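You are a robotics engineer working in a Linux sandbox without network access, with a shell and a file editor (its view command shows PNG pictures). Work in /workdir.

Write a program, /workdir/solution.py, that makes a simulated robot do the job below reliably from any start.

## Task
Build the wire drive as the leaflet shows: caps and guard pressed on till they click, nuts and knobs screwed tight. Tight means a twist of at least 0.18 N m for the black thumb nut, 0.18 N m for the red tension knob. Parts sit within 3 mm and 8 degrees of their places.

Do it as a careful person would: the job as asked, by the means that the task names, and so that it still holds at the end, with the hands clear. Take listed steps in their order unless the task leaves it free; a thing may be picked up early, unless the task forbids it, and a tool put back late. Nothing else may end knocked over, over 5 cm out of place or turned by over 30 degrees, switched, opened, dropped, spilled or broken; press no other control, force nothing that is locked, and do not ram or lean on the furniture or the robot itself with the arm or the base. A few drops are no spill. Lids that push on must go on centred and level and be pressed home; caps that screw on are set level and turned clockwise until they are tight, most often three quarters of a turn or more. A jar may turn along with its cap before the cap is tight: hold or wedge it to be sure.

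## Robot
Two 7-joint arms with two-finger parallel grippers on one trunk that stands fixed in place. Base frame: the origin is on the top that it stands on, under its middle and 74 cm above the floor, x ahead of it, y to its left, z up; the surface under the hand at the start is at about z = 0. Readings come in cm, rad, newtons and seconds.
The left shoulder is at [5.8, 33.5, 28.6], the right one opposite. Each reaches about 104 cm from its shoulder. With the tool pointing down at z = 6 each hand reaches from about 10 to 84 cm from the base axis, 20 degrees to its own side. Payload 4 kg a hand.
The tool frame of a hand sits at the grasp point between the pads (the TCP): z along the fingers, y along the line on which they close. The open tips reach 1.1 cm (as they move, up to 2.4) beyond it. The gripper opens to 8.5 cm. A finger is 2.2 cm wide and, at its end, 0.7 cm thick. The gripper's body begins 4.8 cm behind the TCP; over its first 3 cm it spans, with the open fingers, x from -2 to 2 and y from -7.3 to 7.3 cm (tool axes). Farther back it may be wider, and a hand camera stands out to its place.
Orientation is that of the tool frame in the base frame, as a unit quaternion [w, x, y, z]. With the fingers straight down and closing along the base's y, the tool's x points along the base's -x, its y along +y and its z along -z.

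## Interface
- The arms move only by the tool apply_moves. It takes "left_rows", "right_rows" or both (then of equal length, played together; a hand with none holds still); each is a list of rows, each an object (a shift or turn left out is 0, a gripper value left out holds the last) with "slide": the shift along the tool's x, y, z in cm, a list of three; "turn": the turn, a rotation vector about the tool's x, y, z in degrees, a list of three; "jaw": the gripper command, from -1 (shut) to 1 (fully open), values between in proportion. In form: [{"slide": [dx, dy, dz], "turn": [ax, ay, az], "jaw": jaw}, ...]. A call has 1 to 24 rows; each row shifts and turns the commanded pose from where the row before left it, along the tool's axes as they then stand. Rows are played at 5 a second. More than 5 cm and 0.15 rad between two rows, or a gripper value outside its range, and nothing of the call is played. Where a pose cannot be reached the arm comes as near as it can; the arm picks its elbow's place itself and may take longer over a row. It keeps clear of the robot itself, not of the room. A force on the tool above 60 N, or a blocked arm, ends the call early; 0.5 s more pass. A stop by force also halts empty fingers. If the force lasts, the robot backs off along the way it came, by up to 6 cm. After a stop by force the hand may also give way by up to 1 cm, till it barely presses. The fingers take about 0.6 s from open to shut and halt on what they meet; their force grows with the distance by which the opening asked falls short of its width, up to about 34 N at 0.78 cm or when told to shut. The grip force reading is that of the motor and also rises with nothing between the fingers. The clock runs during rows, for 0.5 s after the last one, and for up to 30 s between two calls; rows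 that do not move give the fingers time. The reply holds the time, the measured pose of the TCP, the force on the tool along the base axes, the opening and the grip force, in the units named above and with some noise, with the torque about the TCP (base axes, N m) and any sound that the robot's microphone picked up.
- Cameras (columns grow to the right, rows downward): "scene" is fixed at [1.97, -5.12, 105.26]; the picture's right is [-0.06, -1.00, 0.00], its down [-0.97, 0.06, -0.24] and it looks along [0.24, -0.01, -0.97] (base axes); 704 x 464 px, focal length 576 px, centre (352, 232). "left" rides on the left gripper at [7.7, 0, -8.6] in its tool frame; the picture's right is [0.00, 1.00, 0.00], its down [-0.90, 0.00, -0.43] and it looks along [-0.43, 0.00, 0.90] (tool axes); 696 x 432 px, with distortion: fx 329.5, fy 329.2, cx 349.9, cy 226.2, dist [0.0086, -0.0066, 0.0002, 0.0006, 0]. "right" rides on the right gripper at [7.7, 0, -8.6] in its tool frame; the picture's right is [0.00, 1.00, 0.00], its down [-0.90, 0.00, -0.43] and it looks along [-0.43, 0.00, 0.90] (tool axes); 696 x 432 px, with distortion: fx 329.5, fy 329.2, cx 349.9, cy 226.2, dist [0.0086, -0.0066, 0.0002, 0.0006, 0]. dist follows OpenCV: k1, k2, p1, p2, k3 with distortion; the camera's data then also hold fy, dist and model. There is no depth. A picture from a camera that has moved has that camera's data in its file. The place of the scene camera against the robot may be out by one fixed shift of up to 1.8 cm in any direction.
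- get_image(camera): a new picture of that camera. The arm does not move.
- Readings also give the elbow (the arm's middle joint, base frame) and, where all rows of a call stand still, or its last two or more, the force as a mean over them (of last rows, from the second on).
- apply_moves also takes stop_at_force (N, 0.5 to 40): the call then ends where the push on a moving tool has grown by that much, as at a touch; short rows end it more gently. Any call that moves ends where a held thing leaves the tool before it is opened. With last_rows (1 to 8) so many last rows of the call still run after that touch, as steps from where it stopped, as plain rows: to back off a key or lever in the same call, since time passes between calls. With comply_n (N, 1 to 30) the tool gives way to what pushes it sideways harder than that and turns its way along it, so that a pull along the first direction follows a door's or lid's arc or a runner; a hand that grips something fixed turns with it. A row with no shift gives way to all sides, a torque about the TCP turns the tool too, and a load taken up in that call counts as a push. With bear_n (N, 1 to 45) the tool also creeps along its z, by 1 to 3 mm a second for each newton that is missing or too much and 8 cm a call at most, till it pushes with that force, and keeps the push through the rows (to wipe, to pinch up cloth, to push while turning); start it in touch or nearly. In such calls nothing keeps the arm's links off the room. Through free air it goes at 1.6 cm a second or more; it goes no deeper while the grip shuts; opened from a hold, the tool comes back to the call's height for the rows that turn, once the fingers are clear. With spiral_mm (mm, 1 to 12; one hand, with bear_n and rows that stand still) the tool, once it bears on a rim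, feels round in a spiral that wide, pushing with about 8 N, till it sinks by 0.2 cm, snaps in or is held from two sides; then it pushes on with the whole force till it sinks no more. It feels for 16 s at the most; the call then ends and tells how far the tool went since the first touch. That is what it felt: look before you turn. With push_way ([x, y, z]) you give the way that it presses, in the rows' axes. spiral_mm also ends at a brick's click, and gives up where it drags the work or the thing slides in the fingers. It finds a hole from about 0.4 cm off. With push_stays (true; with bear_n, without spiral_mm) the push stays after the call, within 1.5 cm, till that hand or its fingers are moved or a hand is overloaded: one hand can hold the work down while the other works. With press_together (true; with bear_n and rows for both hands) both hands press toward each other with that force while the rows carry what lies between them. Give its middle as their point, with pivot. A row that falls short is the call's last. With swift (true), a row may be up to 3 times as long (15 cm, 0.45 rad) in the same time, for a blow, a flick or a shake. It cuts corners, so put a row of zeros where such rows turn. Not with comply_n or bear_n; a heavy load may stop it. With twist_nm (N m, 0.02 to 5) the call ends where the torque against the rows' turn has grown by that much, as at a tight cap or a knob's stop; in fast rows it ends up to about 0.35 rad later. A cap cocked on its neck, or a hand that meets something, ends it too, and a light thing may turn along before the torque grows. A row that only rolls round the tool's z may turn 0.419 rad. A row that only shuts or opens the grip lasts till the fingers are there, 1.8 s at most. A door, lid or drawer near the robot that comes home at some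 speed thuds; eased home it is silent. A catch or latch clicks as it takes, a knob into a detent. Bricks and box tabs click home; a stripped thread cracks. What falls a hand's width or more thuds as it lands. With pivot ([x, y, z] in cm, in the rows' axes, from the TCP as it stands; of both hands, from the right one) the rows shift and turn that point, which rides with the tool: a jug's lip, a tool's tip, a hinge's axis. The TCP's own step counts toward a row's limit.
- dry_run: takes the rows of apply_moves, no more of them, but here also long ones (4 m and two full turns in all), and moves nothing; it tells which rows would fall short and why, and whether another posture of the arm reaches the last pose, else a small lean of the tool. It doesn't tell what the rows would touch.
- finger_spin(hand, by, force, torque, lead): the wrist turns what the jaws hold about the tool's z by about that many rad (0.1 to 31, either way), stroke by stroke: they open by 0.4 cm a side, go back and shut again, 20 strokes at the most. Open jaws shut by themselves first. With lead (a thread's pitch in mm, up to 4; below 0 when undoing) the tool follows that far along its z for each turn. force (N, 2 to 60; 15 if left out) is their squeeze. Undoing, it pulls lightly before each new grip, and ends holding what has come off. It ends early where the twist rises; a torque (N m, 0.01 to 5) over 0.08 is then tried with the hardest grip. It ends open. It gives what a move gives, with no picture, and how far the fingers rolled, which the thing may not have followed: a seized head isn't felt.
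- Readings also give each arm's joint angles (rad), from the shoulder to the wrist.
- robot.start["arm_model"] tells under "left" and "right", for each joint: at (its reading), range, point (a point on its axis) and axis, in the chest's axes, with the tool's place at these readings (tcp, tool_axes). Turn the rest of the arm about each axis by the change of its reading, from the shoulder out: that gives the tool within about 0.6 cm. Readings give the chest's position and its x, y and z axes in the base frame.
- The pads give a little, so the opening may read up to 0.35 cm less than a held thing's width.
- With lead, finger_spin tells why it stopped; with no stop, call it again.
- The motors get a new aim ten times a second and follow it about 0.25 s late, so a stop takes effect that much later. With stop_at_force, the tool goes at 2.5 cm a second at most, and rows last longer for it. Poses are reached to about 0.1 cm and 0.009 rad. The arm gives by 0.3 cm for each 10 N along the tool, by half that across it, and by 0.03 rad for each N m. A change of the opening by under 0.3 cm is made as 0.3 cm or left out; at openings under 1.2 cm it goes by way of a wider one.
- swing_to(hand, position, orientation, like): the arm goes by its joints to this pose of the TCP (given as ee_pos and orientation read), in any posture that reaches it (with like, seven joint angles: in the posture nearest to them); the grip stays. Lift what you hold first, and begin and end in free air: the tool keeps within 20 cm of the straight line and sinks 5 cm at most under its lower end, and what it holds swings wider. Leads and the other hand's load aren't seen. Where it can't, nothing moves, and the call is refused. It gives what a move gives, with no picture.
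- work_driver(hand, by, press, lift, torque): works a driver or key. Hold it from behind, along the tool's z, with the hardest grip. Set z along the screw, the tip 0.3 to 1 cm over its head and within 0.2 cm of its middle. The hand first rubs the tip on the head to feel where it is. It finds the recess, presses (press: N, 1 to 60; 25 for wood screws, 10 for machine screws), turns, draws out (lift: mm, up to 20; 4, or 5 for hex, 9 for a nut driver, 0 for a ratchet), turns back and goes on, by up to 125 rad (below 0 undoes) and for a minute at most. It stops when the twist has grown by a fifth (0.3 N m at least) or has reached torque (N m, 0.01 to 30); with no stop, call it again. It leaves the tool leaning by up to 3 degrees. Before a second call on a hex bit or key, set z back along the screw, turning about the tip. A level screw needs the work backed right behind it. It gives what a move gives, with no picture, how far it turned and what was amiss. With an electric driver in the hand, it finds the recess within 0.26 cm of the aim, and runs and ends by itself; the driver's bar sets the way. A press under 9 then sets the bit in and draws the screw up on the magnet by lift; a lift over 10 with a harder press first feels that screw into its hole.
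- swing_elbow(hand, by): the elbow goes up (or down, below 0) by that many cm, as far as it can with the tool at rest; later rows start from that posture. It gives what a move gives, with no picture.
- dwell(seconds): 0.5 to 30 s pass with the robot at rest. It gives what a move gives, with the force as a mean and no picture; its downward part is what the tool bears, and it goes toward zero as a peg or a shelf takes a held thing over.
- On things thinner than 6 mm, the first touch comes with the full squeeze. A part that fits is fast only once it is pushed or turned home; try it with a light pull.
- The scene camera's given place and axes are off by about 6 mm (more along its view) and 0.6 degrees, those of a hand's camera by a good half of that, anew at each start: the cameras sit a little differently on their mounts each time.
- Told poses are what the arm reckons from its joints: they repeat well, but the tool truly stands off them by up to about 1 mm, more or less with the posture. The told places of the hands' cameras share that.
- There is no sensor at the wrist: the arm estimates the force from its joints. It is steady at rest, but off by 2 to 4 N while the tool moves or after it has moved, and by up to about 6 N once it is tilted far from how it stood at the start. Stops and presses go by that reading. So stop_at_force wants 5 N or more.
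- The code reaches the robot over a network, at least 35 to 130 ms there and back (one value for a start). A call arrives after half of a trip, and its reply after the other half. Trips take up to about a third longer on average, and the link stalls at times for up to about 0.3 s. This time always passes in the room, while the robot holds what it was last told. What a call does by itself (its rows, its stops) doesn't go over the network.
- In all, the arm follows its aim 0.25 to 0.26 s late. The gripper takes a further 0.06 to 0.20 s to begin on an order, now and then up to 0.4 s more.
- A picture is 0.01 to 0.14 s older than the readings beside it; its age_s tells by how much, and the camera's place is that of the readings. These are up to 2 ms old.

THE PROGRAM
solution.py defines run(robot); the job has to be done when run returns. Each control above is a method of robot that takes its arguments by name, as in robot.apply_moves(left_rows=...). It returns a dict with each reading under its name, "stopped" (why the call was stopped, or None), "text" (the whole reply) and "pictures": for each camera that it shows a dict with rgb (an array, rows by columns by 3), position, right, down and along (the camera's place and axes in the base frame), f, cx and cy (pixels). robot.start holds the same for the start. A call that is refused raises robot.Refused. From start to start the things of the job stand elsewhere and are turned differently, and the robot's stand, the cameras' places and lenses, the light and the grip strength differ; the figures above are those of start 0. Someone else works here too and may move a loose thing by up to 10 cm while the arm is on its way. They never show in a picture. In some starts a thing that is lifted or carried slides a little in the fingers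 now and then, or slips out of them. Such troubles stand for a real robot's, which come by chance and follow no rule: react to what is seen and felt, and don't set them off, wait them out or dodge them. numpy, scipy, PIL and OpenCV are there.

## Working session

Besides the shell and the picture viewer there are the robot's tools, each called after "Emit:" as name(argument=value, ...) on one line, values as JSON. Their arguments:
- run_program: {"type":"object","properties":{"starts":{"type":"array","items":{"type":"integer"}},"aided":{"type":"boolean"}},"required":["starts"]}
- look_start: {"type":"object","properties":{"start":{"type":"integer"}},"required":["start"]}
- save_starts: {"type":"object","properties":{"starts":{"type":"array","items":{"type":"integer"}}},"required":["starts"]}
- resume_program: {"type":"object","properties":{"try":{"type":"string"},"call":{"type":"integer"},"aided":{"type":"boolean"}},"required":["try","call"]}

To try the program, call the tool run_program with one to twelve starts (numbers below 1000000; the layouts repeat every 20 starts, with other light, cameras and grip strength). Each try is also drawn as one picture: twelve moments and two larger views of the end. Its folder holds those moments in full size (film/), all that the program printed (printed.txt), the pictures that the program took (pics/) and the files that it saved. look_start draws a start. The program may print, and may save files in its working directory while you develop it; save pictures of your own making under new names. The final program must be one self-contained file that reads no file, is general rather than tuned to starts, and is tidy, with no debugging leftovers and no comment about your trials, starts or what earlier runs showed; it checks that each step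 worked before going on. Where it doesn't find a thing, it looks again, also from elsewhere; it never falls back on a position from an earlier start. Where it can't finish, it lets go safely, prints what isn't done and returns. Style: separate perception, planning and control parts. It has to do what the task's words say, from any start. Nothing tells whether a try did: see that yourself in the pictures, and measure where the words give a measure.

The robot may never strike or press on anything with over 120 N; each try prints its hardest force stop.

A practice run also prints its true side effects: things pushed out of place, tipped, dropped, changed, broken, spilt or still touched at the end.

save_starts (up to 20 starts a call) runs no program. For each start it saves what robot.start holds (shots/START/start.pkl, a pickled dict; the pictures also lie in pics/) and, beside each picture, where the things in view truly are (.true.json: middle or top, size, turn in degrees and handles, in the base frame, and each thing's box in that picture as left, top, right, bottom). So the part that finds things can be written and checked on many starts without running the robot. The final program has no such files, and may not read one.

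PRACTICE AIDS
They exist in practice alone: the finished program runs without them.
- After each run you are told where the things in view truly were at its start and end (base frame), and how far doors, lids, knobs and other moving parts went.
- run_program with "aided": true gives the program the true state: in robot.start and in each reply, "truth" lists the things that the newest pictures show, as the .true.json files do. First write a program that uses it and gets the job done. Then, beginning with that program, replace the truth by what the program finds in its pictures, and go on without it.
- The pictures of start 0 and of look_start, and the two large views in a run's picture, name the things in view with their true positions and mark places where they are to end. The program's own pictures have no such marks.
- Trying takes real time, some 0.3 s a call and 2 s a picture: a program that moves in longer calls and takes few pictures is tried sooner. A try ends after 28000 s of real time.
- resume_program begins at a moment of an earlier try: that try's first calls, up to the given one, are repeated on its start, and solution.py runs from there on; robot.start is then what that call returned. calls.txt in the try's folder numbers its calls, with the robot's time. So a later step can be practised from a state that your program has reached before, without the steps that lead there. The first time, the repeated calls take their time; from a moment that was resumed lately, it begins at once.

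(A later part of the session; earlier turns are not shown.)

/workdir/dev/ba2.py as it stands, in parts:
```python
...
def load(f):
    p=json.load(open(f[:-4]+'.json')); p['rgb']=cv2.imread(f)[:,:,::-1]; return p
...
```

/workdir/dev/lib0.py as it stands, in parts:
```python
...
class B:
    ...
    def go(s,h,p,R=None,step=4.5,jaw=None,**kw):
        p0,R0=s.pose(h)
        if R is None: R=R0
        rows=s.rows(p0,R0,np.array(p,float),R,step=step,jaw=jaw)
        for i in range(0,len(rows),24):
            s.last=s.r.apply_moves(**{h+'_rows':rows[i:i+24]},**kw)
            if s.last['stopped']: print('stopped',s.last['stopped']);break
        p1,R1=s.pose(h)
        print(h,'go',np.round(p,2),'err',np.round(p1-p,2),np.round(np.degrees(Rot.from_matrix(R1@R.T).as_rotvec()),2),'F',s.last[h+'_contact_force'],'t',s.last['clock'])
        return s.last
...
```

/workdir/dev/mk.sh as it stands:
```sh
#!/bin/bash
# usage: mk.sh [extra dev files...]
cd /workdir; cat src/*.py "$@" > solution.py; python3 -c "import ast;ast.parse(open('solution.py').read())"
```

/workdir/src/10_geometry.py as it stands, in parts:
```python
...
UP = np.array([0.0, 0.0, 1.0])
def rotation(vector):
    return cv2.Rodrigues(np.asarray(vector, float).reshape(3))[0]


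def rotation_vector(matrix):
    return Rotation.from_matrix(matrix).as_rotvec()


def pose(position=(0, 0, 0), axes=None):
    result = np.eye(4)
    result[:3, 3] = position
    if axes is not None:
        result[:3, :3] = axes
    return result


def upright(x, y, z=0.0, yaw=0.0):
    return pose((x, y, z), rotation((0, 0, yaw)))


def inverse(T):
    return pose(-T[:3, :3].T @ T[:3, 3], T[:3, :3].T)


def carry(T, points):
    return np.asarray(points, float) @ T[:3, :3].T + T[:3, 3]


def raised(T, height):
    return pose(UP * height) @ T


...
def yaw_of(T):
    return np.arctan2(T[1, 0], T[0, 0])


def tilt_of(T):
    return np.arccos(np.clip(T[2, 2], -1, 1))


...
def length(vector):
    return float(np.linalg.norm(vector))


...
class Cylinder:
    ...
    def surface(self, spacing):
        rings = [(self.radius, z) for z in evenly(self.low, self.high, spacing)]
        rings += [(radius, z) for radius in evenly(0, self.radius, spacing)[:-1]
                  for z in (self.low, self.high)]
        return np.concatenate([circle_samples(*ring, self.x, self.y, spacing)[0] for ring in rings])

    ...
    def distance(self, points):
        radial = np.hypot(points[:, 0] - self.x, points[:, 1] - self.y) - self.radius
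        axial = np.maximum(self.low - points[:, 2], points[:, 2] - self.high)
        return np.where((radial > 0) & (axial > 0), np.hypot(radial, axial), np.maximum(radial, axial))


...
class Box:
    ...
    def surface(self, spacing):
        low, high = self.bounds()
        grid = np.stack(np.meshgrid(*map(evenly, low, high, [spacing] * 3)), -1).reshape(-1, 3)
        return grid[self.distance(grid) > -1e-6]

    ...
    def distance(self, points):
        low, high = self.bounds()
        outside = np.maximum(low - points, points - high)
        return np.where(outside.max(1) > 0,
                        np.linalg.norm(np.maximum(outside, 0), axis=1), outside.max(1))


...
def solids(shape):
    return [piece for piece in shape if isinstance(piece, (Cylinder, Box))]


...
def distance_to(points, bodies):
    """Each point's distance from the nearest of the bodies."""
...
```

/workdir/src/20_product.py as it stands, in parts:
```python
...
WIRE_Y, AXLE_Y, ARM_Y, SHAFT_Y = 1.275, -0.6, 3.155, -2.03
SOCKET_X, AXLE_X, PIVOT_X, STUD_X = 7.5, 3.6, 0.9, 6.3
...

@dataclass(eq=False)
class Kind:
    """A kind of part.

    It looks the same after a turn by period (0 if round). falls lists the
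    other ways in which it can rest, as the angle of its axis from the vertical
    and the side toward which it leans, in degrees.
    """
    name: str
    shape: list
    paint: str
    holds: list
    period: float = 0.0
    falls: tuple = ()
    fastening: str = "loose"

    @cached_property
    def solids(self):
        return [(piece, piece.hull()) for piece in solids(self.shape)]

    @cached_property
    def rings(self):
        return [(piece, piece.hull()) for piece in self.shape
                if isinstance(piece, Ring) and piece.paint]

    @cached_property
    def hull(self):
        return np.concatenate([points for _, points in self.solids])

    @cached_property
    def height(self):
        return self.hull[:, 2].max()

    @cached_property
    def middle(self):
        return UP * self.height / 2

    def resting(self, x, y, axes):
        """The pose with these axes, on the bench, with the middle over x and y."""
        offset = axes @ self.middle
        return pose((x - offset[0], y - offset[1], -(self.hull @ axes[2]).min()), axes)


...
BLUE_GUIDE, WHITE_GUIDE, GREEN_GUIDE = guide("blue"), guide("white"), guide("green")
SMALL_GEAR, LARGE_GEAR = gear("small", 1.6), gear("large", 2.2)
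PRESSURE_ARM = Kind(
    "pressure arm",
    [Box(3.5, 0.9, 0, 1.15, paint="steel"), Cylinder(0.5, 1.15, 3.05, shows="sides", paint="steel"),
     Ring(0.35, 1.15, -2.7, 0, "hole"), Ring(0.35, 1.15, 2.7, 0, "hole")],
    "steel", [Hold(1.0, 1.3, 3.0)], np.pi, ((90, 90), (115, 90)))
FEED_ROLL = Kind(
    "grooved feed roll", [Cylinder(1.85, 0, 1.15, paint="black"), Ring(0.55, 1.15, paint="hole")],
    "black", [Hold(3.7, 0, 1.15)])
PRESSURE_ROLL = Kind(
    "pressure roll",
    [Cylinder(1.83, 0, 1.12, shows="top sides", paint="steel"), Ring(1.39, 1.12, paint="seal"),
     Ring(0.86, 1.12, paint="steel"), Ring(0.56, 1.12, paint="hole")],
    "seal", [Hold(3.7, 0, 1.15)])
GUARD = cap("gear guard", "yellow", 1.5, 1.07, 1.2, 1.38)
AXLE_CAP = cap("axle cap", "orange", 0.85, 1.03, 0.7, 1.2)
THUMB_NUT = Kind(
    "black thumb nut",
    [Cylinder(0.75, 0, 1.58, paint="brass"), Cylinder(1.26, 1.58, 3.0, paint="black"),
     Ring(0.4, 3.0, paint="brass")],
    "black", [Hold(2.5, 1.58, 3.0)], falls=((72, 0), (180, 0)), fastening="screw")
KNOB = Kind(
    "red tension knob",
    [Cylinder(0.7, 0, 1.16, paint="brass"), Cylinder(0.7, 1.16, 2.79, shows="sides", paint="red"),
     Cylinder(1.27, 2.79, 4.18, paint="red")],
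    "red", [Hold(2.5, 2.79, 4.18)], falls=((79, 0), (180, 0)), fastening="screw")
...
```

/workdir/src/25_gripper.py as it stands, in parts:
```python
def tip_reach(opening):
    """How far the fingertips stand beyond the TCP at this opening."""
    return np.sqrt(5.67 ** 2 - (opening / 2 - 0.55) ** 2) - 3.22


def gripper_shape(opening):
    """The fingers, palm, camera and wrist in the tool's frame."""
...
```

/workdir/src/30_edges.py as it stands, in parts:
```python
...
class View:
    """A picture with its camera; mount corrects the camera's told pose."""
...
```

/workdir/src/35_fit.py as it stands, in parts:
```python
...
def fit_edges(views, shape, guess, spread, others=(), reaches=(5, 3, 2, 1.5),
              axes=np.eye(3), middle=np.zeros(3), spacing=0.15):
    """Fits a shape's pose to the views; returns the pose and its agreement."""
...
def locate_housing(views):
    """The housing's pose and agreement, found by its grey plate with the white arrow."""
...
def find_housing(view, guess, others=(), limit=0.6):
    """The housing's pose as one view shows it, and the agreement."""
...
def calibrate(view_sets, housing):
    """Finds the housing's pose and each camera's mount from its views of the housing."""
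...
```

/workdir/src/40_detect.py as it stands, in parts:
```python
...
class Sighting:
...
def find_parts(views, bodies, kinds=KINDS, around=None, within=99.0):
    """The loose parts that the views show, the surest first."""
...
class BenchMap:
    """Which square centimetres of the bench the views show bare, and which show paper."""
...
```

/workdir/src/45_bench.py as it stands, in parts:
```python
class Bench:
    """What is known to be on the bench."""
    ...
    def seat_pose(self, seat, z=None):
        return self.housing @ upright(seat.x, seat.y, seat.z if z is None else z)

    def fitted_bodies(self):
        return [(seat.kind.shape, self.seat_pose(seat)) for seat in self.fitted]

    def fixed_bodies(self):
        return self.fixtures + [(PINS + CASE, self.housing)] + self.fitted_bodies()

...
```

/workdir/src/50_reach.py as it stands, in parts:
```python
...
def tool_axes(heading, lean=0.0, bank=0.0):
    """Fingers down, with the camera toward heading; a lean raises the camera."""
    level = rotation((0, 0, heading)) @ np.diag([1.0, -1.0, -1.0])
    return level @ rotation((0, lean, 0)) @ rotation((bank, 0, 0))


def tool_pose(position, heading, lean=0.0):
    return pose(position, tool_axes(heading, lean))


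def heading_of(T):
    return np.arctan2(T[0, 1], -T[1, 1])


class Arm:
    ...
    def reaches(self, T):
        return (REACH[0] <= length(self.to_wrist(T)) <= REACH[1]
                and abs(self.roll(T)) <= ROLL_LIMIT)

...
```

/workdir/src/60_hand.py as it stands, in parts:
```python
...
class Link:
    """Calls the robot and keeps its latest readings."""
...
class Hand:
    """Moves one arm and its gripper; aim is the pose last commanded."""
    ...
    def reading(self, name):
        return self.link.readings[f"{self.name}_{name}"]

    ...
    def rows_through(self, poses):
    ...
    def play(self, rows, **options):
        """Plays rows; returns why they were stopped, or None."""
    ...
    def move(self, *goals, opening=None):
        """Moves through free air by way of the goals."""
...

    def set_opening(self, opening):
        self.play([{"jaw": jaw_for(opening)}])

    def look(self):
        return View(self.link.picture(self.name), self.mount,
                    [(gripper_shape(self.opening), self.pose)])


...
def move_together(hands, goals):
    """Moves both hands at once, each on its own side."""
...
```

```bash
cd /workdir && cat > src/55_grips.py <<'E'

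LEAST_GAP = 0.12        # between a finger and anything that it is not to touch
TRANSIT_HEIGHT = 17.0   # of the TCP between places


@lru_cache(maxsize=None)
def gripper_probes(opening):
    """Points on the gripper, each with the room that it wants beyond the least gap."""
    points, room = [], []
    for piece in gripper_shape(opening) + [CAMERA_BODY]:
        behind = tip_reach(opening) - piece.high
        spacing, extra = (0.22, 0.0) if behind < 1 else (0.6, 0.2) if behind < 6 else (1.6, 0.7)
        points.append(piece.surface(spacing))
        room.append(np.full(len(points[-1]), extra))
    return np.concatenate(points), np.concatenate(room)


def bench_gap(tool, opening):
    points, room = gripper_probes(round(opening, 1))
    return float((points @ tool[2, :3] + tool[2, 3] - room).min())


def gap(tool, opening, bodies):
    """How far the gripper keeps from the bodies, up to 1 cm."""
    points, room = gripper_probes(round(opening, 1))
    points = carry(tool, points)
    least = 1.0
    for shape, T in bodies:
        local = carry(inverse(T), points)
        for piece in solids(shape):
            near = (local[:, 2] > piece.low - 1.7) & (local[:, 2] < piece.high + 1.7)
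            least = (piece.distance(local[near]) - room[near]).min(initial=least)
    return float(least)
E
cat > dev/seats.py <<'E'
exec(open('/workdir/dev/core.py').read())
b=Bench(pickle.load(open('shots/0/start.pkl','rb'))); b.fixtures=[]; b.housing=upright(0,0,4.4,0)
for seat in SEATS:
    h=seat.kind.holds[0]; out=[]
    angles=[90] if h.across else range(0,180,10)
    for a in angles:
        row=[]
        for tipz in np.arange(max(seat.z+h.low+.2,.2),seat.z+h.high+.8,.1):
            T=tool_pose((seat.x,seat.y,4.4+tipz+tip_reach(h.width)),np.radians(a+90))
            g=min(gap(T,h.width+k,b.fixed_bodies()) for k in (0,.5))
            if g>.15: out.append((round(tipz-seat.z,2),a,round(g,2))); break
    lo=min(o[0] for o in out)
    print(seat.kind.name,seat.x,[(float(o[0]),o[1],o[2]) for o in out if o[0]<lo+.35][:12])
    b.fitted.append(seat)
E
python3 dev/seats.py
```

```text
blue wire guide -7.5 [(3.2, 90, 0.17)]
white wire guide 0 [(3.1, 90, 0.17)]
green wire guide 7.5 [(3.2, 90, 0.17)]
small gear 0 [(0.2, 0, 0.2), (0.2, 20, 0.2), (0.2, 30, 0.18), (0.2, 40, 0.2), (0.2, 140, 0.2), (0.2, 150, 0.18), (0.2, 160, 0.2)]
large gear -3.6 [(0.2, 70, 0.17), (0.2, 80, 0.2), (0.2, 90, 0.2), (0.2, 100, 0.2), (0.2, 110, 0.19)]
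large gear 3.6 [(0.2, 70, 0.19), (0.2, 80, 0.2), (0.2, 90, 0.2), (0.2, 100, 0.2), (0.2, 110, 0.17)]
pressure arm -3.6 [(1.5, 0, 0.5), (1.5, 10, 0.47), (1.5, 20, 0.41), (1.5, 30, 0.38), (1.5, 40, 0.38), (1.5, 50, 0.38), (1.5, 60, 0.38), (1.5, 70, 0.38), (1.5, 80, 0.39), (1.5, 90, 0.41), (1.5, 100, 0.39), (1.5, 110, 0.38)]
pressure arm 3.6 [(1.5, 0, 0.5), (1.5, 10, 0.47), (1.5, 20, 0.41), (1.5, 30, 0.38), (1.5, 40, 0.38), (1.5, 50, 0.38), (1.5, 60, 0.38), (1.5, 70, 0.38), (1.5, 80, 0.39), (1.5, 90, 0.41), (1.5, 100, 0.39), (1.5, 110, 0.38)]
grooved feed roll -3.6 [(1.1, 50, 0.18), (1.0, 60, 0.19), (1.1, 70, 0.18), (1.1, 90, 0.16), (1.1, 110, 0.18), (0.9, 120, 0.16), (0.9, 130, 0.19), (1.1, 140, 0.23), (1.1, 150, 0.16), (1.1, 160, 0.21), (1.1, 170, 0.16)]
grooved feed roll 3.6 [(1.1, 10, 0.16), (1.1, 20, 0.21), (1.1, 30, 0.16), (1.1, 40, 0.23), (0.9, 50, 0.19), (0.9, 60, 0.16), (1.1, 70, 0.18), (1.1, 90, 0.16), (1.1, 110, 0.18), (1.0, 120, 0.19), (1.1, 130, 0.18)]
pressure roll -3.6 [(1.1, 10, 0.16), (1.1, 20, 0.2), (1.1, 30, 0.16), (1.4, 40, 0.24), (1.4, 50, 0.24), (1.4, 60, 0.24), (1.4, 70, 0.24), (1.4, 80, 0.22), (1.4, 90, 0.23), (1.4, 100, 0.22), (1.4, 110, 0.24), (1.4, 120, 0.24)]
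pressure roll 3.6 [(1.4, 50, 0.18), (1.4, 60, 0.24), (1.4, 70, 0.24), (1.4, 80, 0.22), (1.4, 90, 0.23), (1.4, 100, 0.22), (1.4, 110, 0.24), (1.4, 120, 0.24), (1.4, 130, 0.24), (1.4, 140, 0.24), (1.1, 150, 0.16), (1.1, 160, 0.2)]
gear guard 0 [(1.3, 0, 0.15), (1.3, 10, 0.15), (1.3, 20, 0.15), (1.3, 30, 0.15), (1.3, 40, 0.15), (1.3, 140, 0.15), (1.3, 150, 0.15), (1.3, 160, 0.15), (1.3, 170, 0.15)]
axle cap -3.6 [(0.2, 0, 0.23), (0.2, 10, 0.23), (0.2, 20, 0.23), (0.2, 30, 0.23), (0.2, 40, 0.21), (0.2, 50, 0.2), (0.2, 60, 0.2), (0.2, 70, 0.21), (0.2, 80, 0.23), (0.2, 90, 0.23), (0.2, 100, 0.23), (0.2, 110, 0.21)]
axle cap 3.6 [(0.2, 0, 0.23), (0.2, 10, 0.23), (0.2, 20, 0.23), (0.2, 30, 0.23), (0.2, 40, 0.21), (0.2, 50, 0.2), (0.2, 60, 0.2), (0.2, 70, 0.21), (0.2, 80, 0.23), (0.2, 90, 0.23), (0.2, 100, 0.23), (0.2, 110, 0.21)]
black thumb nut -3.6 [(1.78, 0, 1.0), (1.78, 10, 1.0), (1.78, 20, 1.0), (1.78, 30, 1.0), (1.78, 40, 1.0), (1.78, 50, 1.0), (1.78, 60, 0.9), (1.78, 70, 0.93), (1.78, 80, 1.0), (1.78, 90, 1.0), (1.78, 100, 1.0), (1.78, 110, 0.93)]
black thumb nut 3.6 [(1.78, 0, 1.0), (1.78, 10, 1.0), (1.78, 20, 1.0), (1.78, 30, 1.0), (1.78, 40, 1.0), (1.78, 50, 1.0), (1.78, 60, 0.9), (1.78, 70, 0.93), (1.78, 80, 1.0), (1.78, 90, 1.0), (1.78, 100, 1.0), (1.78, 110, 0.93)]
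red tension knob -6.3 [(2.99, 0, 0.65), (2.99, 10, 0.64), (2.99, 20, 0.64), (2.99, 30, 0.64), (2.99, 40, 0.64), (2.99, 50, 0.69), (2.99, 60, 0.84), (2.99, 70, 1.0), (2.99, 80, 1.0), (2.99, 90, 0.91), (2.99, 100, 0.6), (2.99, 110, 0.47)]
red tension knob 6.3 [(2.99, 0, 0.65), (2.99, 10, 0.64), (2.99, 20, 0.64), (2.99, 30, 0.57), (2.99, 40, 0.47), (2.99, 50, 0.55), (2.99, 60, 0.54), (2.99, 70, 0.47), (2.99, 80, 0.6), (2.99, 90, 0.91), (2.99, 100, 1.0), (2.99, 110, 1.0)]
```

```bash
cd /workdir && python3 - <<'E'
s=open('src/20_product.py').read()
a=s.index('@dataclass(eq=False)\nclass Seat')
s=s[:a]+'''@dataclass(eq=False)
class Seat:
    """A part's place on the housing, and how the fingers get there between its neighbours.

    Heights are those of the part's underside over the plate: z when it is home,
    entry where it first meets its pin or socket, release where the fingers can
    go no lower. The jaws close along the angle closing from the arrow, with
    the fingertips the height tips above the underside.
    """
    kind: Kind
    x: float
    y: float
    z: float
    entry: float
    release: float
    closing: float
    tips: float


def pair(kind, x, y, z, entry, release, closing, tips):
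    return [Seat(kind, k * x, y, z, entry, release, k * closing, tips) for k in (-1, 1)]


SEATS = (
    [Seat(kind, k * SOCKET_X, WIRE_Y, -1.0, 0, -1.0, 90, 3.2)
     for k, kind in ((-1, BLUE_GUIDE), (0, WHITE_GUIDE), (1, GREEN_GUIDE))]
    + [Seat(SMALL_GEAR, 0, SHAFT_Y, 0, 1.9, 0, 0, 0.4)]
    + pair(LARGE_GEAR, AXLE_X, AXLE_Y, 0, 3.3, 0, 90, 0.4)
    + pair(PRESSURE_ARM, AXLE_X, ARM_Y, 0, 2.05, 0, 90, 1.5)
    + pair(FEED_ROLL, AXLE_X, AXLE_Y, 1.16, 3.3, 1.8, 40, 0.5)
    + pair(PRESSURE_ROLL, AXLE_X, ARM_Y, 1.15, 3.1, 1.9, -20, 0.5)
    + [Seat(GUARD, 0, SHAFT_Y, 1.16, 1.9, 1.75, 0, 0.65)]
    + pair(AXLE_CAP, AXLE_X, ARM_Y, 2.3, 3.1, 2.3, 0, 0.3)
    + pair(THUMB_NUT, AXLE_X, AXLE_Y, 2.31, 3.3, 2.31, 0, 1.8)
    + pair(KNOB, STUD_X, ARM_Y, 1.15, 2.05, 1.15, -80, 3.0))
KINDS = list(dict.fromkeys(seat.kind for seat in SEATS))
'''
open('src/20_product.py','w').write(s)
E
cat >> src/55_grips.py <<'E'


@dataclass
class Grip:
    """A way to take a part: the tool's pose on it, and the pose in which the part is let go."""
    arm: Arm
    width: float
    opening: float
    tool: np.ndarray
    part: np.ndarray
    target: np.ndarray

    @property
    def place(self):
        return self.target @ inverse(self.part) @ self.tool


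def lookout(tool):
    """The pose from which the hand sees what it is about to take."""
    return raised(tool @ pose((0, 0, -6.5)), 5 * np.hypot(*tool[:2, 2]))


def overhead(tool):
    return raised(tool, max(TRANSIT_HEIGHT - tool[2, 3], 0))


def roomy_opening(tool, width, bodies):
    """The opening with which the fingers best fit around a part, and the gap that is left."""
    for spare, wanted in ((1.6, 0.6), (1.0, 0.3), (0.6, -9)):
        left = gap(tool, width + spare, bodies)
        if left >= wanted:
            return width + spare, left + spare / 2


def can_work_at(arm, tool):
    return all(arm.reaches(T) for T in (tool, lookout(tool), overhead(tool)))


def way_is_clear(tool, opening, bodies):
    start = lookout(tool)
    way = [pose(tool[:3, 3] + share * (start - tool)[:3, 3], tool[:3, :3]) for share in (0.3, 0.6, 1)]
    return all(gap(T, opening, bodies) >= LEAST_GAP for T in way + [overhead(start), overhead(tool)])


def arms_for(arms, point):
    """The arms that may take a thing at this point, the nearer one first."""
    return sorted((arm for arm in arms if arm.side * point[1] > -12),
                  key=lambda arm: -arm.side * point[1])


def fitting_grips(bench, arms, part, seat):
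    """Grips from straight above with which a standing part can go onto its seat, best first."""
    if tilt_of(part.pose) > 0.1:
        return
    hold, bodies = part.kind.holds[0], bench.bodies(without=part)
    position = part.pose[:3, 3] + UP * (seat.tips + tip_reach(hold.width))
    target = bench.seat_pose(seat, seat.release)
    across = np.radians(seat.closing) + np.pi / 2
    choices = []
    for arm in arms_for(arms, position):
        heading = min((yaw_of(target) + across + turn for turn in (0, np.pi)),
                      key=lambda heading: abs(arm.roll(tool_pose(target[:3, 3], heading))))
        for turn in np.arange(0, 2 * np.pi - 0.01, part.kind.period or np.pi / 12):
            tool = tool_pose(position, yaw_of(part.pose) + across + turn)
            if can_work_at(arm, tool):
                opening, room = roomy_opening(tool, hold.width, bodies)
                spin = upright(0, 0, 0, heading - yaw_of(target) - across - turn)
                if room - (opening - hold.width) / 2 >= LEAST_GAP:
                    cost = 0.3 * abs(arm.roll(tool)) - room - 0.03 * arm.side * position[1]
                    choices.append((cost, Grip(arm, hold.width, opening, tool, part.pose, target @ spin)))
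    for _, grip in sorted(choices, key=lambda choice: choice[0]):
        if way_is_clear(grip.tool, grip.opening, bodies):
            yield grip


def contact_length(tool, hold, part):
    """How much of a hold's stretch lies between the pads."""
    heights = np.linspace(hold.low, hold.high, 30)
    x, _, z = carry(inverse(tool) @ part.pose, heights[:, None] * UP).T
    depth = tip_reach(hold.width) - z
    return (hold.high - hold.low) * np.mean((np.abs(x) < 1.0) & (depth > 0.05) & (depth < 3.5))


def headings_for(part, hold):
    """The headings at which the jaws close level and square on a hold."""
    axis = part.pose[:3, 2]
    if hold.across:
        way = part.pose[:3, :3] @ hold.across
        return np.arctan2(way[1], way[0]) + np.array([1, -1]) * np.pi / 2 if abs(way[2]) < 0.15 else []
    if abs(axis[2]) > 0.95:
        return np.arange(24) * np.pi / 12
    return np.arctan2(axis[1], axis[0]) + np.array([0, np.pi])


def tools_on(part, hold, axes):
    """Tool poses with these axes whose pads lie on a hold, the firmest first."""
    middle = carry(part.pose, UP * max((hold.low + hold.high) / 2, hold.high - 0.7))
    tools = [(pose(middle - axes @ (aside, 0, tip_reach(hold.width) - depth), axes), aside)
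             for depth in (0.05, 0.25, 0.45, 0.7) for aside in (0, 0.4, -0.4)]
    rated = [(contact_length(tool, hold, part), aside, tool) for tool, aside in tools]
    rated.sort(key=lambda item: 0.4 * abs(item[1]) - min(item[0], 1.2))
    return [tool for contact, _, tool in rated if contact >= 0.45]


def free_spots(bench, arm, part):
    """Places on bare bench where an arm can put a part down and take it again, nearest first."""
    points = bench.map.points.reshape(-1, 3)
    wide = cv2.erode(np.uint8(bench.map.bare), np.ones((7, 7))).reshape(-1) > 0
    span = np.linalg.norm(points[:, :2] - arm.shoulder[:2], axis=1)
    points = points[wide & (span > 33) & (span < 52) & (points[:, 0] > 18)
                    & (arm.side * points[:, 1] > 5) & (np.abs(points[:, 1]) < 52)
                    & (points[:, 0] % 3 == 0) & (points[:, 1] % 3 == 0)]
    room = np.minimum(distance_to(points + UP, bench.bodies(without=part)), 7)
    cost = np.linalg.norm(points - part.middle, axis=1) - 6 * room
    return [points[k] for k in np.argsort(cost) if room[k] > 4.5][:8]


def shifting_grips(bench, arms, part):
    """Grips that bring a part to a free spot, standing or at least nearer to standing."""
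    bodies = bench.bodies(without=part)
    leans = np.radians(np.arange(-45, 56, 5))
    choices = []
    for arm in arms_for(arms, part.middle):
        for hold in part.kind.holds:
            for heading in headings_for(part, hold):
                forward = rotation((0, 0, heading))[:, 0]
                tipped = np.arctan2(part.pose[:3, 2] @ forward, part.pose[2, 2])
                turns = [(tipped, 0), (0, 3)] if abs(tipped) < 2.2 else [
                    (k * (abs(tipped) - np.pi / 2), 0) for k in (1, -1)] + [(0, 3)]
                for turn, penalty in turns if abs(tipped) > 0.1 else turns[:1]:
                    choices += [(penalty + max(abs(lean - 0.1), abs(lean + turn - 0.1))
                                 - 0.01 * arm.side * part.middle[1], arm, hold, heading, lean, turn)
                                for lean in leans if -0.9 < lean + turn < 1.15]
    spots = {arm: free_spots(bench, arm, part) for arm in arms}
    for _, arm, hold, heading, lean, turn in sorted(choices, key=lambda choice: choice[0]):
        axes = tool_axes(heading, lean)
        if not can_work_at(arm, pose(part.middle + 2 * UP, axes)):
            continue
        rest = tool_axes(0, lean + turn) @ axes.T @ part.pose[:3, :3]
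        for tool in tools_on(part, hold, axes):
            grip = Grip(arm, hold.width, hold.width, tool, part.pose, part.kind.resting(0, 0, rest))
            if (min(bench_gap(T, hold.width) for T in (tool, grip.place)) >= 0.25
                    and gap(tool, hold.width + 0.5, [part.body]) >= 0.1):
                break
        else:
            continue
        grip.opening, room = roomy_opening(tool, hold.width, bodies)
        if room < 0.5 or not can_work_at(arm, tool) or not way_is_clear(tool, grip.opening, bodies):
            continue
        for x, y, _ in spots[arm]:
            outward = np.arctan2(y - arm.shoulder[1], x - arm.shoulder[0])
            for roll in np.radians([90, -90, 60, -60, 30, -30, 0]):
                grip.target = part.kind.resting(x, y, rotation((0, 0, outward + roll)) @ rest)
                if (can_work_at(arm, grip.place) and gap(grip.place, hold.width + 2, bodies) > 0.8
                        and way_is_clear(grip.place, hold.width + 2, bodies)):
                    yield grip
                    break
            else:
                continue
            break
E
cat > src/70_build.py <<'E'

class Builder:
    """Does the job step by step."""

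    def __init__(self, robot):
        self.link = Link(robot)
        self.hands = {name: Hand(self.link, name) for name in ("left", "right")}
        self.arms = [hand.arm for hand in self.hands.values()]
        self.bench = Bench(robot.start)

    def parking(self, hand):
        return tool_pose((44, 46 * hand.arm.side, 34), 0)

    def take_turn(self, arm):
        """The hand of this arm, once the other one is out of its way."""
        for hand in self.hands.values():
            if hand.arm is not arm and length((hand.aim - self.parking(hand))[:3, 3]) > 1:
                hand.move(overhead(hand.aim), self.parking(hand))
        return self.hands[arm.name]

    def survey(self):
        hands = list(self.hands.values())
        views = {hand: [] for hand in hands}
        for x, y in ((26, 30), (50, 22), (44, 46)):
            move_together(hands, [tool_pose((x, y * hand.arm.side, 34), 0) for hand in hands])
            for hand in hands:
                views[hand].append(hand.look())
        return views

    def get_bearings(self):
        views = self.survey()
        housing, agreed = locate_housing([own[1] for own in views.values()])
        for hand in self.hands.values():
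            self.take_turn(hand.arm)
            bearing = hand.arm.bearing(tool_pose(housing[:3, 3], 0))
            for roll, height in ((80, 17), (0, 26), (-80, 17)):
                heading = bearing + hand.arm.side * np.radians(roll)
                spot = upright(*housing[:2, 3], height, heading) @ (-2, 0, 0, 1)
                hand.move(tool_pose(spot[:3], heading))
                views[hand].append(hand.look())
        self.bench.housing, mounts = calibrate(list(views.values()), housing)
        for hand, mount in zip(views, mounts):
            hand.mount = mount
        views = [view for own in views.values() for view in own]
        self.bench.map = BenchMap(views)
        self.bench.loose = find_parts(views, self.bench.fixed_bodies())
        leaflet = self.bench.map.leaflet()
        if leaflet:
            self.bench.fixtures.append(leaflet)
E
cat > dev/t_state.py <<'E'
import pickle,os
def dump(b,name='state.pkl'):
    K=KINDS
    pickle.dump(dict(housing=b.bench.housing,mounts={n:h.mount for n,h in b.hands.items()},bare=b.bench.map.bare,paper=b.bench.map.paper,
      loose=[(K.index(p.kind),p.pose,p.score) for p in b.bench.loose],fitted=[SEATS.index(s) for s in b.bench.fitted]),open(name,'wb'))
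def load(b,name):
    d=pickle.load(open(name,'rb')); B=b.bench
    B.housing=d['housing']; B.map=BenchMap([]); B.map.bare=d['bare']; B.map.paper=d['paper']
    for n,m in d['mounts'].items(): b.hands[n].mount=m
    B.loose=[Sighting(KINDS[k],T,s) for k,T,s in d['loose']]; B.fitted=[SEATS[i] for i in d['fitted']]
    L=B.map.leaflet()
    if L: B.fixtures.append(L)
E
cat > dev/t_a.py <<'E'
def run(robot):
    np.set_printoptions(precision=3,suppress=True,linewidth=170)
    b=Builder(robot); b.get_bearings(); dump(b)
    print(b.bench.housing[:3,3],np.degrees(yaw_of(b.bench.housing)),[h.mount for h in b.hands.values()])
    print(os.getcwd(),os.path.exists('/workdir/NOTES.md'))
    print(' | '.join(f"{g.kind.name}{'*' if tilt_of(g.pose)>.5 else ''} {g.score:.2f}" for g in b.bench.loose))
E
dev/mk.sh dev/t_state.py dev/t_a.py
```

```text
(no output)
```

Emit:
run_program(starts=[0])

```text
start 0: the program ran to its end; ended at 38 s after 23 calls; force stops 0; side effects: none; picture: runs/007_start0/film.png
truly, at the start (base frame, cm): small gear middle [44.3, 19.1, 0.6], turned -116.0 degrees; blue wire guide middle [50.3, 11.9, 2.0], turned -156.0 degrees; white wire guide middle [57.4, 14.9, 2.0], turned -29.0 degrees; green wire guide middle [26.0, 30.8, 2.0], turned 59.0 degrees; large gear middle [47.4, 28.6, 0.6], turned 13.0 degrees; grooved feed roll middle [18.4, 13.3, 0.6], turned 170.0 degrees; pressure arm middle [34.8, -32.9, 1.6], turned 140.0 degrees; pressure roll middle [18.0, -28.2, 0.6], turned 27.0 degrees; large gear middle [21.3, 4.9, 0.6], turned -155.0 degrees; grooved feed roll middle [37.2, 25.9, 0.6], turned -100.0 degrees; pressure arm middle [50.2, -40.2, 1.6], turned -129.0 degrees; pressure roll middle [32.5, -23.3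, 0.6], turned -129.0 degrees; gear guard middle [22.9, -37.3, 0.7], turned 101.0 degrees; black thumb nut middle [28.0, 22.0, 1.5], turned -6.0 degrees; axle cap middle [25.4, -50.1, 0.6], turned -65.0 degrees; red tension knob middle [43.6, -32.0, 1.1], turned -82.0 degrees
truly, at the end (base frame, cm): small gear middle [44.3, 19.1, 0.6], turned -116.0 degrees; blue wire guide middle [50.3, 11.9, 2.0], turned -156.0 degrees; white wire guide middle [57.4, 14.9, 2.0], turned -29.0 degrees; green wire guide middle [26.0, 30.8, 2.0], turned 59.0 degrees; large gear middle [47.4, 28.6, 0.6], turned 13.0 degrees; grooved feed roll middle [18.4, 13.3, 0.6], turned 170.0 degrees; pressure arm middle [34.8, -32.9, 1.6], turned 140.0 degrees; pressure roll middle [18.0, -28.2, 0.6], turned 27.0 degrees; large gear middle [21.3, 4.9, 0.6], turned -155.0 degrees; grooved feed roll middle [37.2, 25.9, 0.6], turned -100.0 degrees; pressure arm middle [50.2, -40.2, 1.6], turned -129.0 degrees; pressure roll middle [32.5, -23.3, 0.6], turned -129.0 degrees; gear guard middle [22.9, -37.3, 0.7], turned 101.0 degrees; black thumb nut middle [28.0, 22.0, 1.5], turned -6.0 degrees; red tension knob middle [43.6, -32.0, 1.1], turned -82.0 degrees; black thumb nut middle [34.4, 18.5, 1.5], turned -113.0 degrees
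[31.562 -6.008  4.4  ] -90.06232326260448 [array([ 0.076,  0.245,  0.159, -0.008, -0.002,  0.   ]), array([-0.355, -0.439,  0.356,  0.   , -0.001,  0.003])]
/workdir/runs/007_start0 True
pressure arm 0.92 | white wire guide 0.89 | pressure arm 0.83 | large gear 0.81 | small gear 0.80 | large gear 0.80 | gear guard 0.78 | axle cap 0.78 | pressure roll 0.76 | grooved feed roll 0.76 | green wire guide 0.76 | axle cap 0.75 | pressure roll 0.74 | grooved feed roll 0.74 | red tension knob* 0.71 | black thumb nut 0.68 | black thumb nut 0.67 | blue wire guide 0.62 | red tension knob* 0.62
```

```bash
cd /workdir && cat >> src/60_hand.py <<'E'
E
python3 - <<'E'
s=open('src/60_hand.py').read()
s=s.replace('''    def set_opening(self, opening):
''','''    def creep(self, goal, force=6.0, step=0.25):
        """Goes straight to the goal unless it touches something; tells whether it did."""
        start = self.aim
        count = int(np.ceil(max(length((goal - start)[:3, 3]) / step, 1)))
        turn = rotation_vector(start[:3, :3].T @ goal[:3, :3])
        way = [pose(start[:3, 3] + share * (goal - start)[:3, 3], start[:3, :3] @ rotation(share * turn))
               for share in np.arange(1, count + 1) / count]
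        return self.play(self.rows_through(way), stop_at_force=force) is not None

    def shut(self):
        self.play([{"jaw": -1.0}])

    def set_opening(self, opening):
''')
open('src/60_hand.py','w').write(s)
E
cat > dev/t_b.py <<'E'
LOG=[]
def say(*a): print(*a,flush=True)
def tell(h,tag):
    r=h.link.readings; t=r['text']
    extra=[l for l in t.split('\n') if not l.startswith(('left_','right_','clock','chest'))]
    say('  ',tag,'z %.2f'%h.pose[2,3],'miss',(h.pose-h.aim)[:3,3],'w %.2f'%h.opening,'F',h.reading('contact_force'),'M',h.reading('moment'),'|',' '.join(extra)[:400])
def look(h,tag,**k):
    p=h.link.picture(h.name); LOG.append(dict(tag=tag,hand=h.name,pic=p,pose=h.pose,opening=h.opening,mount=h.mount,**k)); pickle.dump(LOG,open('log.pkl','wb'))
    return View(p,h.mount,[(gripper_shape(h.opening),h.pose)])
def choose(b,seat):
    for part in [p for p in b.bench.loose if p.kind is seat.kind]:
        g=next(fitting_grips(b.bench,b.arms,part,seat),None)
        if g: return part,g,True
    for part in [p for p in b.bench.loose if p.kind is seat.kind]:
        g=next(shifting_grips(b.bench,b.arms,part),None)
        if g: return part,g,False
def take(b,part,g):
    h=b.take_turn(g.arm)
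    h.move(overhead(h.aim),overhead(lookout(g.tool)),lookout(g.tool),opening=g.opening)
    v=look(h,'look',kind=KINDS.index(part.kind),guess=part.pose)
    T,a=fit_edges([v],part.kind.shape,part.pose,(.4,.4,1e-4,1e-4,1e-4,.15 if part.kind.period or tilt_of(part.pose)>.1 else 1e-4),b.bench.bodies(part),(8,5,3,2,1.5),middle=part.kind.middle)
    say('  seen',(T-part.pose)[:3,3],'%.1f'%np.degrees(length(rotation_vector(T[:3,:3].T@part.pose[:3,:3]))),'agree %.2f'%a,'open',g.opening)
    g.tool=T@inverse(g.part)@g.tool; g.part=T
    if h.creep(g.tool,8,.5): say('  TOUCH')
    tell(h,'down')
    h.shut(); tell(h,'shut')
    held=inverse(h.pose)@T; held[1,3]-=carry(held,part.kind.middle)[1]
    b.bench.loose.remove(part)
    return h,held
def in_hand(h,v,kind,held,others=()):
    P,a=fit_edges([v],kind.shape,h.pose@held,(.3,.1,.05,.01,.02,.05 if kind.period else 1e-4),others,(8,5,3,2,1.5),axes=h.pose[:3,:3],middle=kind.middle)
    new=inverse(h.pose)@P
    say('  held',new[:3,3],'change',(new-held)[:3,3],np.degrees(rotation_vector(new[:3,:3]@held[:3,:3].T)),'agree %.2f'%a)
    return new
def hover(b,h,seat,g,held):
    B=b.bench; spin=inverse(B.seat_pose(seat,seat.release))@g.target
    if not seat.kind.period: spin=upright(0,0,0,heading_of(g.place)-heading_of(B.seat_pose(seat)@inverse(held)))
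    hov=B.seat_pose(seat,max(seat.entry,2.3)+.8)@spin@inverse(held)
    h.move(overhead(h.aim),overhead(hov),hov)
    v=look(h,'hover',seat=SEATS.index(seat),held=held,housing=B.housing)
    held=in_hand(h,v,seat.kind,held)
    Hs,a=find_housing(v,B.housing,B.fitted_bodies()+[(seat.kind.shape,h.pose@held)],limit=.2)
    say('  housing',(Hs-B.housing)[:3,3],'%.2f'%np.degrees(yaw_of(Hs)-yaw_of(B.housing)),'agree %.2f'%a)
    def at(z):
        T=Hs@upright(seat.x,seat.y,z)@spin@inverse(held)
        return T
    def where(): return (inverse(Hs@upright(seat.x,seat.y))@h.pose@held)[:3,3]
    return at,where
def install(b,seat):
    while True:
        part,g,direct=choose(b,seat)
        say(seat.kind.name,seat.x,g.arm.name,'direct' if direct else 'shift',part.middle,'call',b.link.count)
        h,held=take(b,part,g)
        if direct: break
        pl=g.target@inverse(held)
        h.move(overhead(h.aim),overhead(pl),raised(pl,1.5))
        v=look(h,'carry',kind=KINDS.index(part.kind),held=held); held=in_hand(h,v,part.kind,held)
        pl=g.target@inverse(held); h.creep(raised(pl,-.3),5,.15); tell(h,'set down'); say('  ',(h.pose@held)[:3,3])
        h.set_opening(g.width+1.5); h.move(lookout(h.aim))
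        b.bench.loose.append(Sighting(part.kind,g.target))
    at,where=hover(b,h,seat,g,held)
    h.move(at(seat.entry+.3)); say('  above',where())
    t=h.creep(at(seat.release-(.3 if seat.release==seat.z else 0)),6,.2); tell(h,'lower'); say('  touch',t,where(),'call',b.link.count)
    return h,at,where
def finish(b,h,seat):
    h.set_opening(seat.kind.holds[0].width+.5); tell(h,'open')
    h.move(raised(h.aim,5)); b.bench.fitted.append(seat); look(h,'after',seat=SEATS.index(seat))
_call=Link.call
def call(self,name,**k):
    self.count+=1; return _call(self,name,**k)
Link.call=call; Link.count=0
_pic=Link.picture
def picture(self,c):
    self.count+=1; return _pic(self,c)
Link.picture=picture
E
cat > dev/t_c.py <<'E'
def run(robot):
    np.set_printoptions(precision=2,suppress=True,linewidth=170)
    b=Builder(robot); load(b,'/workdir/runs/007_start0/state.pkl')
    for seat in SEATS[:6]:
        h,at,where=install(b,seat)
        if where()[2]>seat.release+.35:
            r=b.link.call('apply_moves',**{h.name+'_rows':[{}]*3},bear_n=6,spiral_mm=3); h.aim=h.pose; tell(h,'spiral'); say('  ',where())
            h.creep(at(seat.release-.3),6,.2); say('  ',where())
        finish(b,h,seat); dump(b)
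E
tail -3 runs/007_start0/calls.txt; dev/mk.sh dev/t_state.py dev/t_b.py dev/t_c.py
```

```text
21 35.4 s get_image
22 38.2 s apply_moves
23 38.3 s get_image
```

Emit:
resume_program(try="007_start0", call=23)

```text
start 0: the program ran to its end; ended at 225 s after 90 calls; force stops 0; side effects: none; picture: runs/008_start0/film.png
truly, at the start (base frame, cm): small gear middle [44.3, 19.1, 0.6], turned -116.0 degrees; blue wire guide middle [50.3, 11.9, 2.0], turned -156.0 degrees; white wire guide middle [57.4, 14.9, 2.0], turned -29.0 degrees; green wire guide middle [26.0, 30.8, 2.0], turned 59.0 degrees; large gear middle [47.4, 28.6, 0.6], turned 13.0 degrees; grooved feed roll middle [18.4, 13.3, 0.6], turned 170.0 degrees; pressure arm middle [34.8, -32.9, 1.6], turned 140.0 degrees; pressure roll middle [18.0, -28.2, 0.6], turned 27.0 degrees; large gear middle [21.3, 4.9, 0.6], turned -155.0 degrees; grooved feed roll middle [37.2, 25.9, 0.6], turned -100.0 degrees; pressure arm middle [50.2, -40.2, 1.6], turned -129.0 degrees; pressure roll middle [32.5, -23.3, 0.6], turned -129.0 degrees; gear guard middle [22.9, -37.3, 0.7], turned 101.0 degrees; black thumb nut middle [28.0, 22.0, 1.5], turned -6.0 degrees; axle cap middle [25.4, -50.1, 0.6], turned -65.0 degrees; red tension knob middle [43.6, -32.0, 1.1], turned -82.0 degrees
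truly, at the end (base frame, cm): small gear middle [29.5, -6.0, 5.0], turned -104.0 degrees; blue wire guide middle [32.8, 1.6, 5.6], turned 90.0 degrees; white wire guide middle [32.9, -6.0, 5.6], turned -90.0 degrees; green wire guide middle [32.9, -13.5, 5.6], turned 90.0 degrees; large gear middle [31.0, -9.6, 5.0], turned -76.0 degrees; grooved feed roll middle [18.4, 13.3, 0.6], turned 170.0 degrees; pressure arm middle [34.8, -32.9, 1.6], turned 140.0 degrees; pressure roll middle [18.0, -28.2, 0.6], turned 27.0 degrees; large gear middle [31.0, -2.4, 5.0], turned 174.0 degrees; grooved feed roll middle [37.2, 25.9, 0.6], turned -100.0 degrees; pressure arm middle [50.2, -40.2, 1.6], turned -129.0 degrees; pressure roll middle [32.5, -23.3, 0.6], turned -129.0 degrees; gear guard middle [22.9, -37.3, 0.7], turned 101.0 degrees; black thumb nut middle [28.0, 22.0, 1.5], turned -6.0 degrees; axle cap middle [25.4, -50.1, 0.6], turned -65.0 degrees; red tension knob middle [43.6, -32.0, 1.1], turned -82.0 degrees
ss [-0.14 -0.01 -0.05] w 3.72 F [-0.3, -1.3, 0.3] M [0.34, -0.08, 0.16] | left joints allow a turn about the tool's z of: [5.061, -2.967]
large gear -3.6 left direct [21.29  4.94  0.56] call 66
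  seen [ 0.02 -0.07 -0.  ] 0.0 agree 0.65 open 6.0
   down z 2.58 miss [-0.2   0.06 -0.02] w 6.01 F [1.3, -0.9, 0.3] M [0.28, 0.12, 0.14] | left joints allow a turn about the tool's z of: [4.538, -4.189]
   shut z 2.60 miss [-0.18  0.06 -0.  ] w 4.40 F [0.9, -0.5, -0.2] M [0.19, 0.13, 0.18] | left joints allow a turn about the tool's z of: [4.538, -4.189]
  held [0.15 0.01 2.52] change [-0.    0.01 -0.08] [ 0.16 -2.63  0.  ] agree 0.60
  housing [-0.02 -0.03 -0.01] -0.10 agree 0.98
  above [-0.03 -0.13  3.63]
   lower z 8.36 miss [0. 0. 0.] w 4.40 F [5.1, -2.5, -1.4] M [0.24, 0.3, 0.26] | left joints allow a turn about the tool's z of: [3.491, -4.712] stopped in row 13 (left hand): the force on the tool changed by as much as was asked; the commanded pose now lies on the row's line, as far along as the tool got
  touch True [ 0.05 -0.05  1.46] call 74
   spiral z 7.00 miss [0. 0. 0.] w 4.40 F [0.5, 0.8, 0.8] M [0.05, 0.11, 0.15] | left joints allow a turn about the tool's z of: [3.491, -4.712] the left tool went since the first touch: [0.06, -0.04, -0.04] stopped in row 3 (left hand): it sank and bears again, or is held from two sides; the commanded pose is now the measured one
   [ 0.06 -0.01  0.09]
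   [0.1  0.01 0.09]
   open z 6.99 miss [ 0.02 -0.08  0.38] w 4.91 F [0.8, 0.2, -0.5] M [0.05, 0.06, 0.16] | left joints allow a turn about the tool's z of: [3.491, -4.712]
large gear 3.6 left direct [47.46 28.6   0.56] call 79
  seen [-0.03 -0.02 -0.  ] 0.0 agree 0.69 open 6.0
   down z 2.59 miss [-0.01 -0.04 -0.01] w 6.03 F [0.6, -1.6, 0.2] M [0.28, -0.05, 0.24] | left joints allow a turn about the tool's z of: [4.363, -4.014]
   shut z 2.61 miss [-0.01 -0.03  0.01] w 4.28 F [0.4, -1.4, 0.4] M [0.24, -0.08, 0.25] | left joints allow a turn about the tool's z of: [4.363, -4.014]
  held [0.   0.01 2.56] change [-0.01  0.01 -0.05] [ 0.02 -2.75 -0.  ] agree 0.70
  housing [-0.   -0.04  0.02] -0.14 agree 0.94
  above [0.01 0.05 3.76]
   lower z 7.04 miss [0.02 0.01 0.36] w 4.28 F [1.3, -0.5, 2.5] M [0.28, 0.08, 0.33] | left joints allow a turn about the tool's z of: [3.491, -4.538]
  touch False [-0.02  0.01  0.06] call 87
   open z 6.91 miss [-0.01  0.    0.23] w 4.84 F [1.5, -0.6, 0.8] M [0.24, 0.16, 0.26] | left joints allow a turn about the tool's z of: [3.491, -4.538]
```

```bash
cd /workdir && sed -i 's/ | left joints allow.*\]//' runs/008_start0/printed.txt; head -45 runs/008_start0/printed.txt | cut -c1-200; cat runs/008_start0/calls.txt | sed -n 24,60p | tr '\n' ';'
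```

```text
blue wire guide -7.5 left direct [50.21 11.84  2.  ] call 0
  seen [ 0.07 -0.04  0.  ] 3.3 agree 0.98 open 3.2
   down z 5.77 miss [-0.12  0.2   0.13] w 3.16 F [1.8, -0.8, 0.8] M [0.15, 0.16, 0.28]
   shut z 5.76 miss [-0.12  0.2   0.12] w 1.60 F [1.6, -1.0, 0.9] M [0.16, 0.14, 0.28]
  held [-0.08  0.07  5.74] change [-0.09  0.06 -0.02] [-0.28 -0.58  0.14] agree 1.00
  housing [-0.04 -0.02  0.01] -0.09 agree 0.96
  above [-0.21 -0.16  0.34]
   lower z 9.36 miss [0. 0. 0.] w 1.60 F [2.1, -1.1, -0.1] M [0.24, 0.23, 0.2] stopped in row 9 (left hand): the force on the tool changed by as much as was asked; the commanded pose now lies on the r
  touch True [-0.13 -0.04 -0.8 ] call 9
   open z 9.35 miss [ 0.    0.01 -0.01] w 2.09 F [1.9, -1.2, -0.7] M [0.23, 0.25, 0.2]
white wire guide 0.0 left shift [57.33 14.77  2.  ] call 12
  seen [0.05 0.06 0.  ] 2.8 agree 0.98 open 3.2
   down z 4.85 miss [-0.05  0.04 -0.09] w 3.21 F [1.1, -0.5, 0.9] M [0.17, 0.2, 0.16]
   shut z 4.85 miss [-0.04  0.04 -0.09] w 1.60 F [1.1, -0.4, 0.9] M [0.17, 0.2, 0.16]
  held [-1.1  -0.03  4.76] change [-0.06 -0.02 -0.02] [ 0.05 -0.09  0.13] agree 1.00
   set down z 4.81 miss [0. 0. 0.] w 1.60 F [2.3, -1.3, 0.7] M [0.31, 0.13, 0.32] stopped in row 12 (left hand): the force on the tool changed by as much as was asked; the commanded pose now lies on t
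   [53.94 20.96 -0.05]
white wire guide 0.0 left direct [54. 21.  2.] call 21
  seen [-0.07 -0.03  0.  ] 0.7 agree 0.99 open 3.2
   down z 5.68 miss [0.   0.05 0.04] w 3.08 F [1.6, -0.5, 2.2] M [0.2, 0.18, -0.03]
   shut z 5.70 miss [0.01 0.04 0.06] w 1.60 F [1.5, -0.4, 2.4] M [0.2, 0.19, -0.03]
  held [-0.05 -0.02  5.69] change [ 0.02 -0.02 -0.01] [-0.06 -0.62 -0.28] agree 1.00
  housing [-0.01 -0.02  0.03] -0.04 agree 0.92
  above [-0.03  0.04  0.24]
   lower z 9.32 miss [0. 0. 0.] w 1.60 F [0.5, -0.9, 0.7] M [0.3, 0.08, 0.26] stopped in row 8 (left hand): the force on the tool changed by as much as was asked; the commanded pose now lies on the ro
  touch True [-0.01  0.1  -0.8 ] call 30
   open z 9.31 miss [ 0.    0.   -0.01] w 2.09 F [0.6, -0.8, 0.2] M [0.3, 0.07, 0.26]
green wire guide 7.5 left shift [26.09 30.78  2.  ] call 33
  seen [-0.07 -0.07 -0.  ] 1.2 agree 0.91 open 3.2
   down z 5.74 miss [-0.06  0.04  0.1 ] w 3.21 F [1.0, -0.9, 1.5] M [0.28, 0.02, 0.28]
   shut z 5.76 miss [-0.06  0.05  0.12] w 1.60 F [0.9, -0.8, 1.7] M [0.29, 0.01, 0.27]
  held [ 0.91 -0.01  5.72] change [-0.11 -0.02  0.03] [-0.09 -1.02  0.51] agree 1.00
   set down z 5.76 miss [0. 0. 0.] w 1.60 F [0.7, -2.5, 0.2] M [0.33, 0.09, 0.24] stopped in row 12 (left hand): the force on the tool changed by as much as was asked; the commanded pose now lies on t
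   [38.93 36.1  -0.01]
green wire guide 7.5 left direct [39. 36.  2.] call 42
  seen [-0.02  0.2  -0.  ] 1.1 agree 0.98 open 3.2
   down z 5.68 miss [ 0.01 -0.12  0.04] w 3.08 F [0.1, -0.6, 0.9] M [0.14, -0.05, 0.2]
   shut z 5.70 miss [ 0.01 -0.12  0.06] w 1.60 F [0.1, -0.7, 1.2] M [0.14, -0.04, 0.2]
  held [-0.05 -0.09  5.7 ] change [-0.04 -0.09 -0.  ] [ 0.61 -0.88 -0.45] agree 1.00
  housing [-0.01 -0.06  0.04] -0.09 agree 0.96
  above [ 0.08 -0.02  0.45]
   lower z 10.11 miss [0. 0. 0.] w 1.60 F [-0.3, -1.2, 0.9] M [0.29, -0.04, 0.29] stopped in row 6 (left hand): the force on the tool changed by as much as was asked; the commanded pose now lies on th
  touch True [ 0.1  -0.03 -0.03] call 50
   spiral z 9.33 miss [0. 0. 0.] w 1.60 F [0.6, -1.1, 0.4] M [0.23, -0.14, 0.2] stopped in row 3 (left hand): it sank and bears again, or is held from two sides; the commanded pose is now the measured
   [-0.04 -0.03 -0.81]
24 42.6 s apply_moves;25 47.3 s apply_moves;26 47.4 s get_image;27 50.9 s apply_moves;28 52.1 s apply_moves;29 56.7 s apply_moves;30 56.8 s get_image;31 57.7 s apply_moves;32 60.2 s apply_moves;33 61.3 s apply_moves;34 63.0 s apply_moves;35 63.1 s get_image;36 67.5 s apply_moves;37 67.6 s get_image;38 71.6 s apply_moves;39 72.8 s apply_moves;40 77.8 s apply_moves;41 78.0 s get_image;42 81.3 s apply_moves;43 82.3 s apply_moves;44 83.6 s apply_moves;45 85.7 s apply_moves;46 85.8 s get_image;47 89.2 s apply_moves;48 90.4 s apply_moves;49 95.9 s apply_moves;50 97.1 s apply_moves;51 97.2 s get_image;52 98.1 s apply_moves;53 100.2 s apply_moves;54 101.4 s apply_moves;55 102.6 s apply_moves;56 102.7 s get_image;57 105.6 s apply_moves;58 105.7 s get_image;59 109.5 s apply_moves;60 110.7 s apply_moves;
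```

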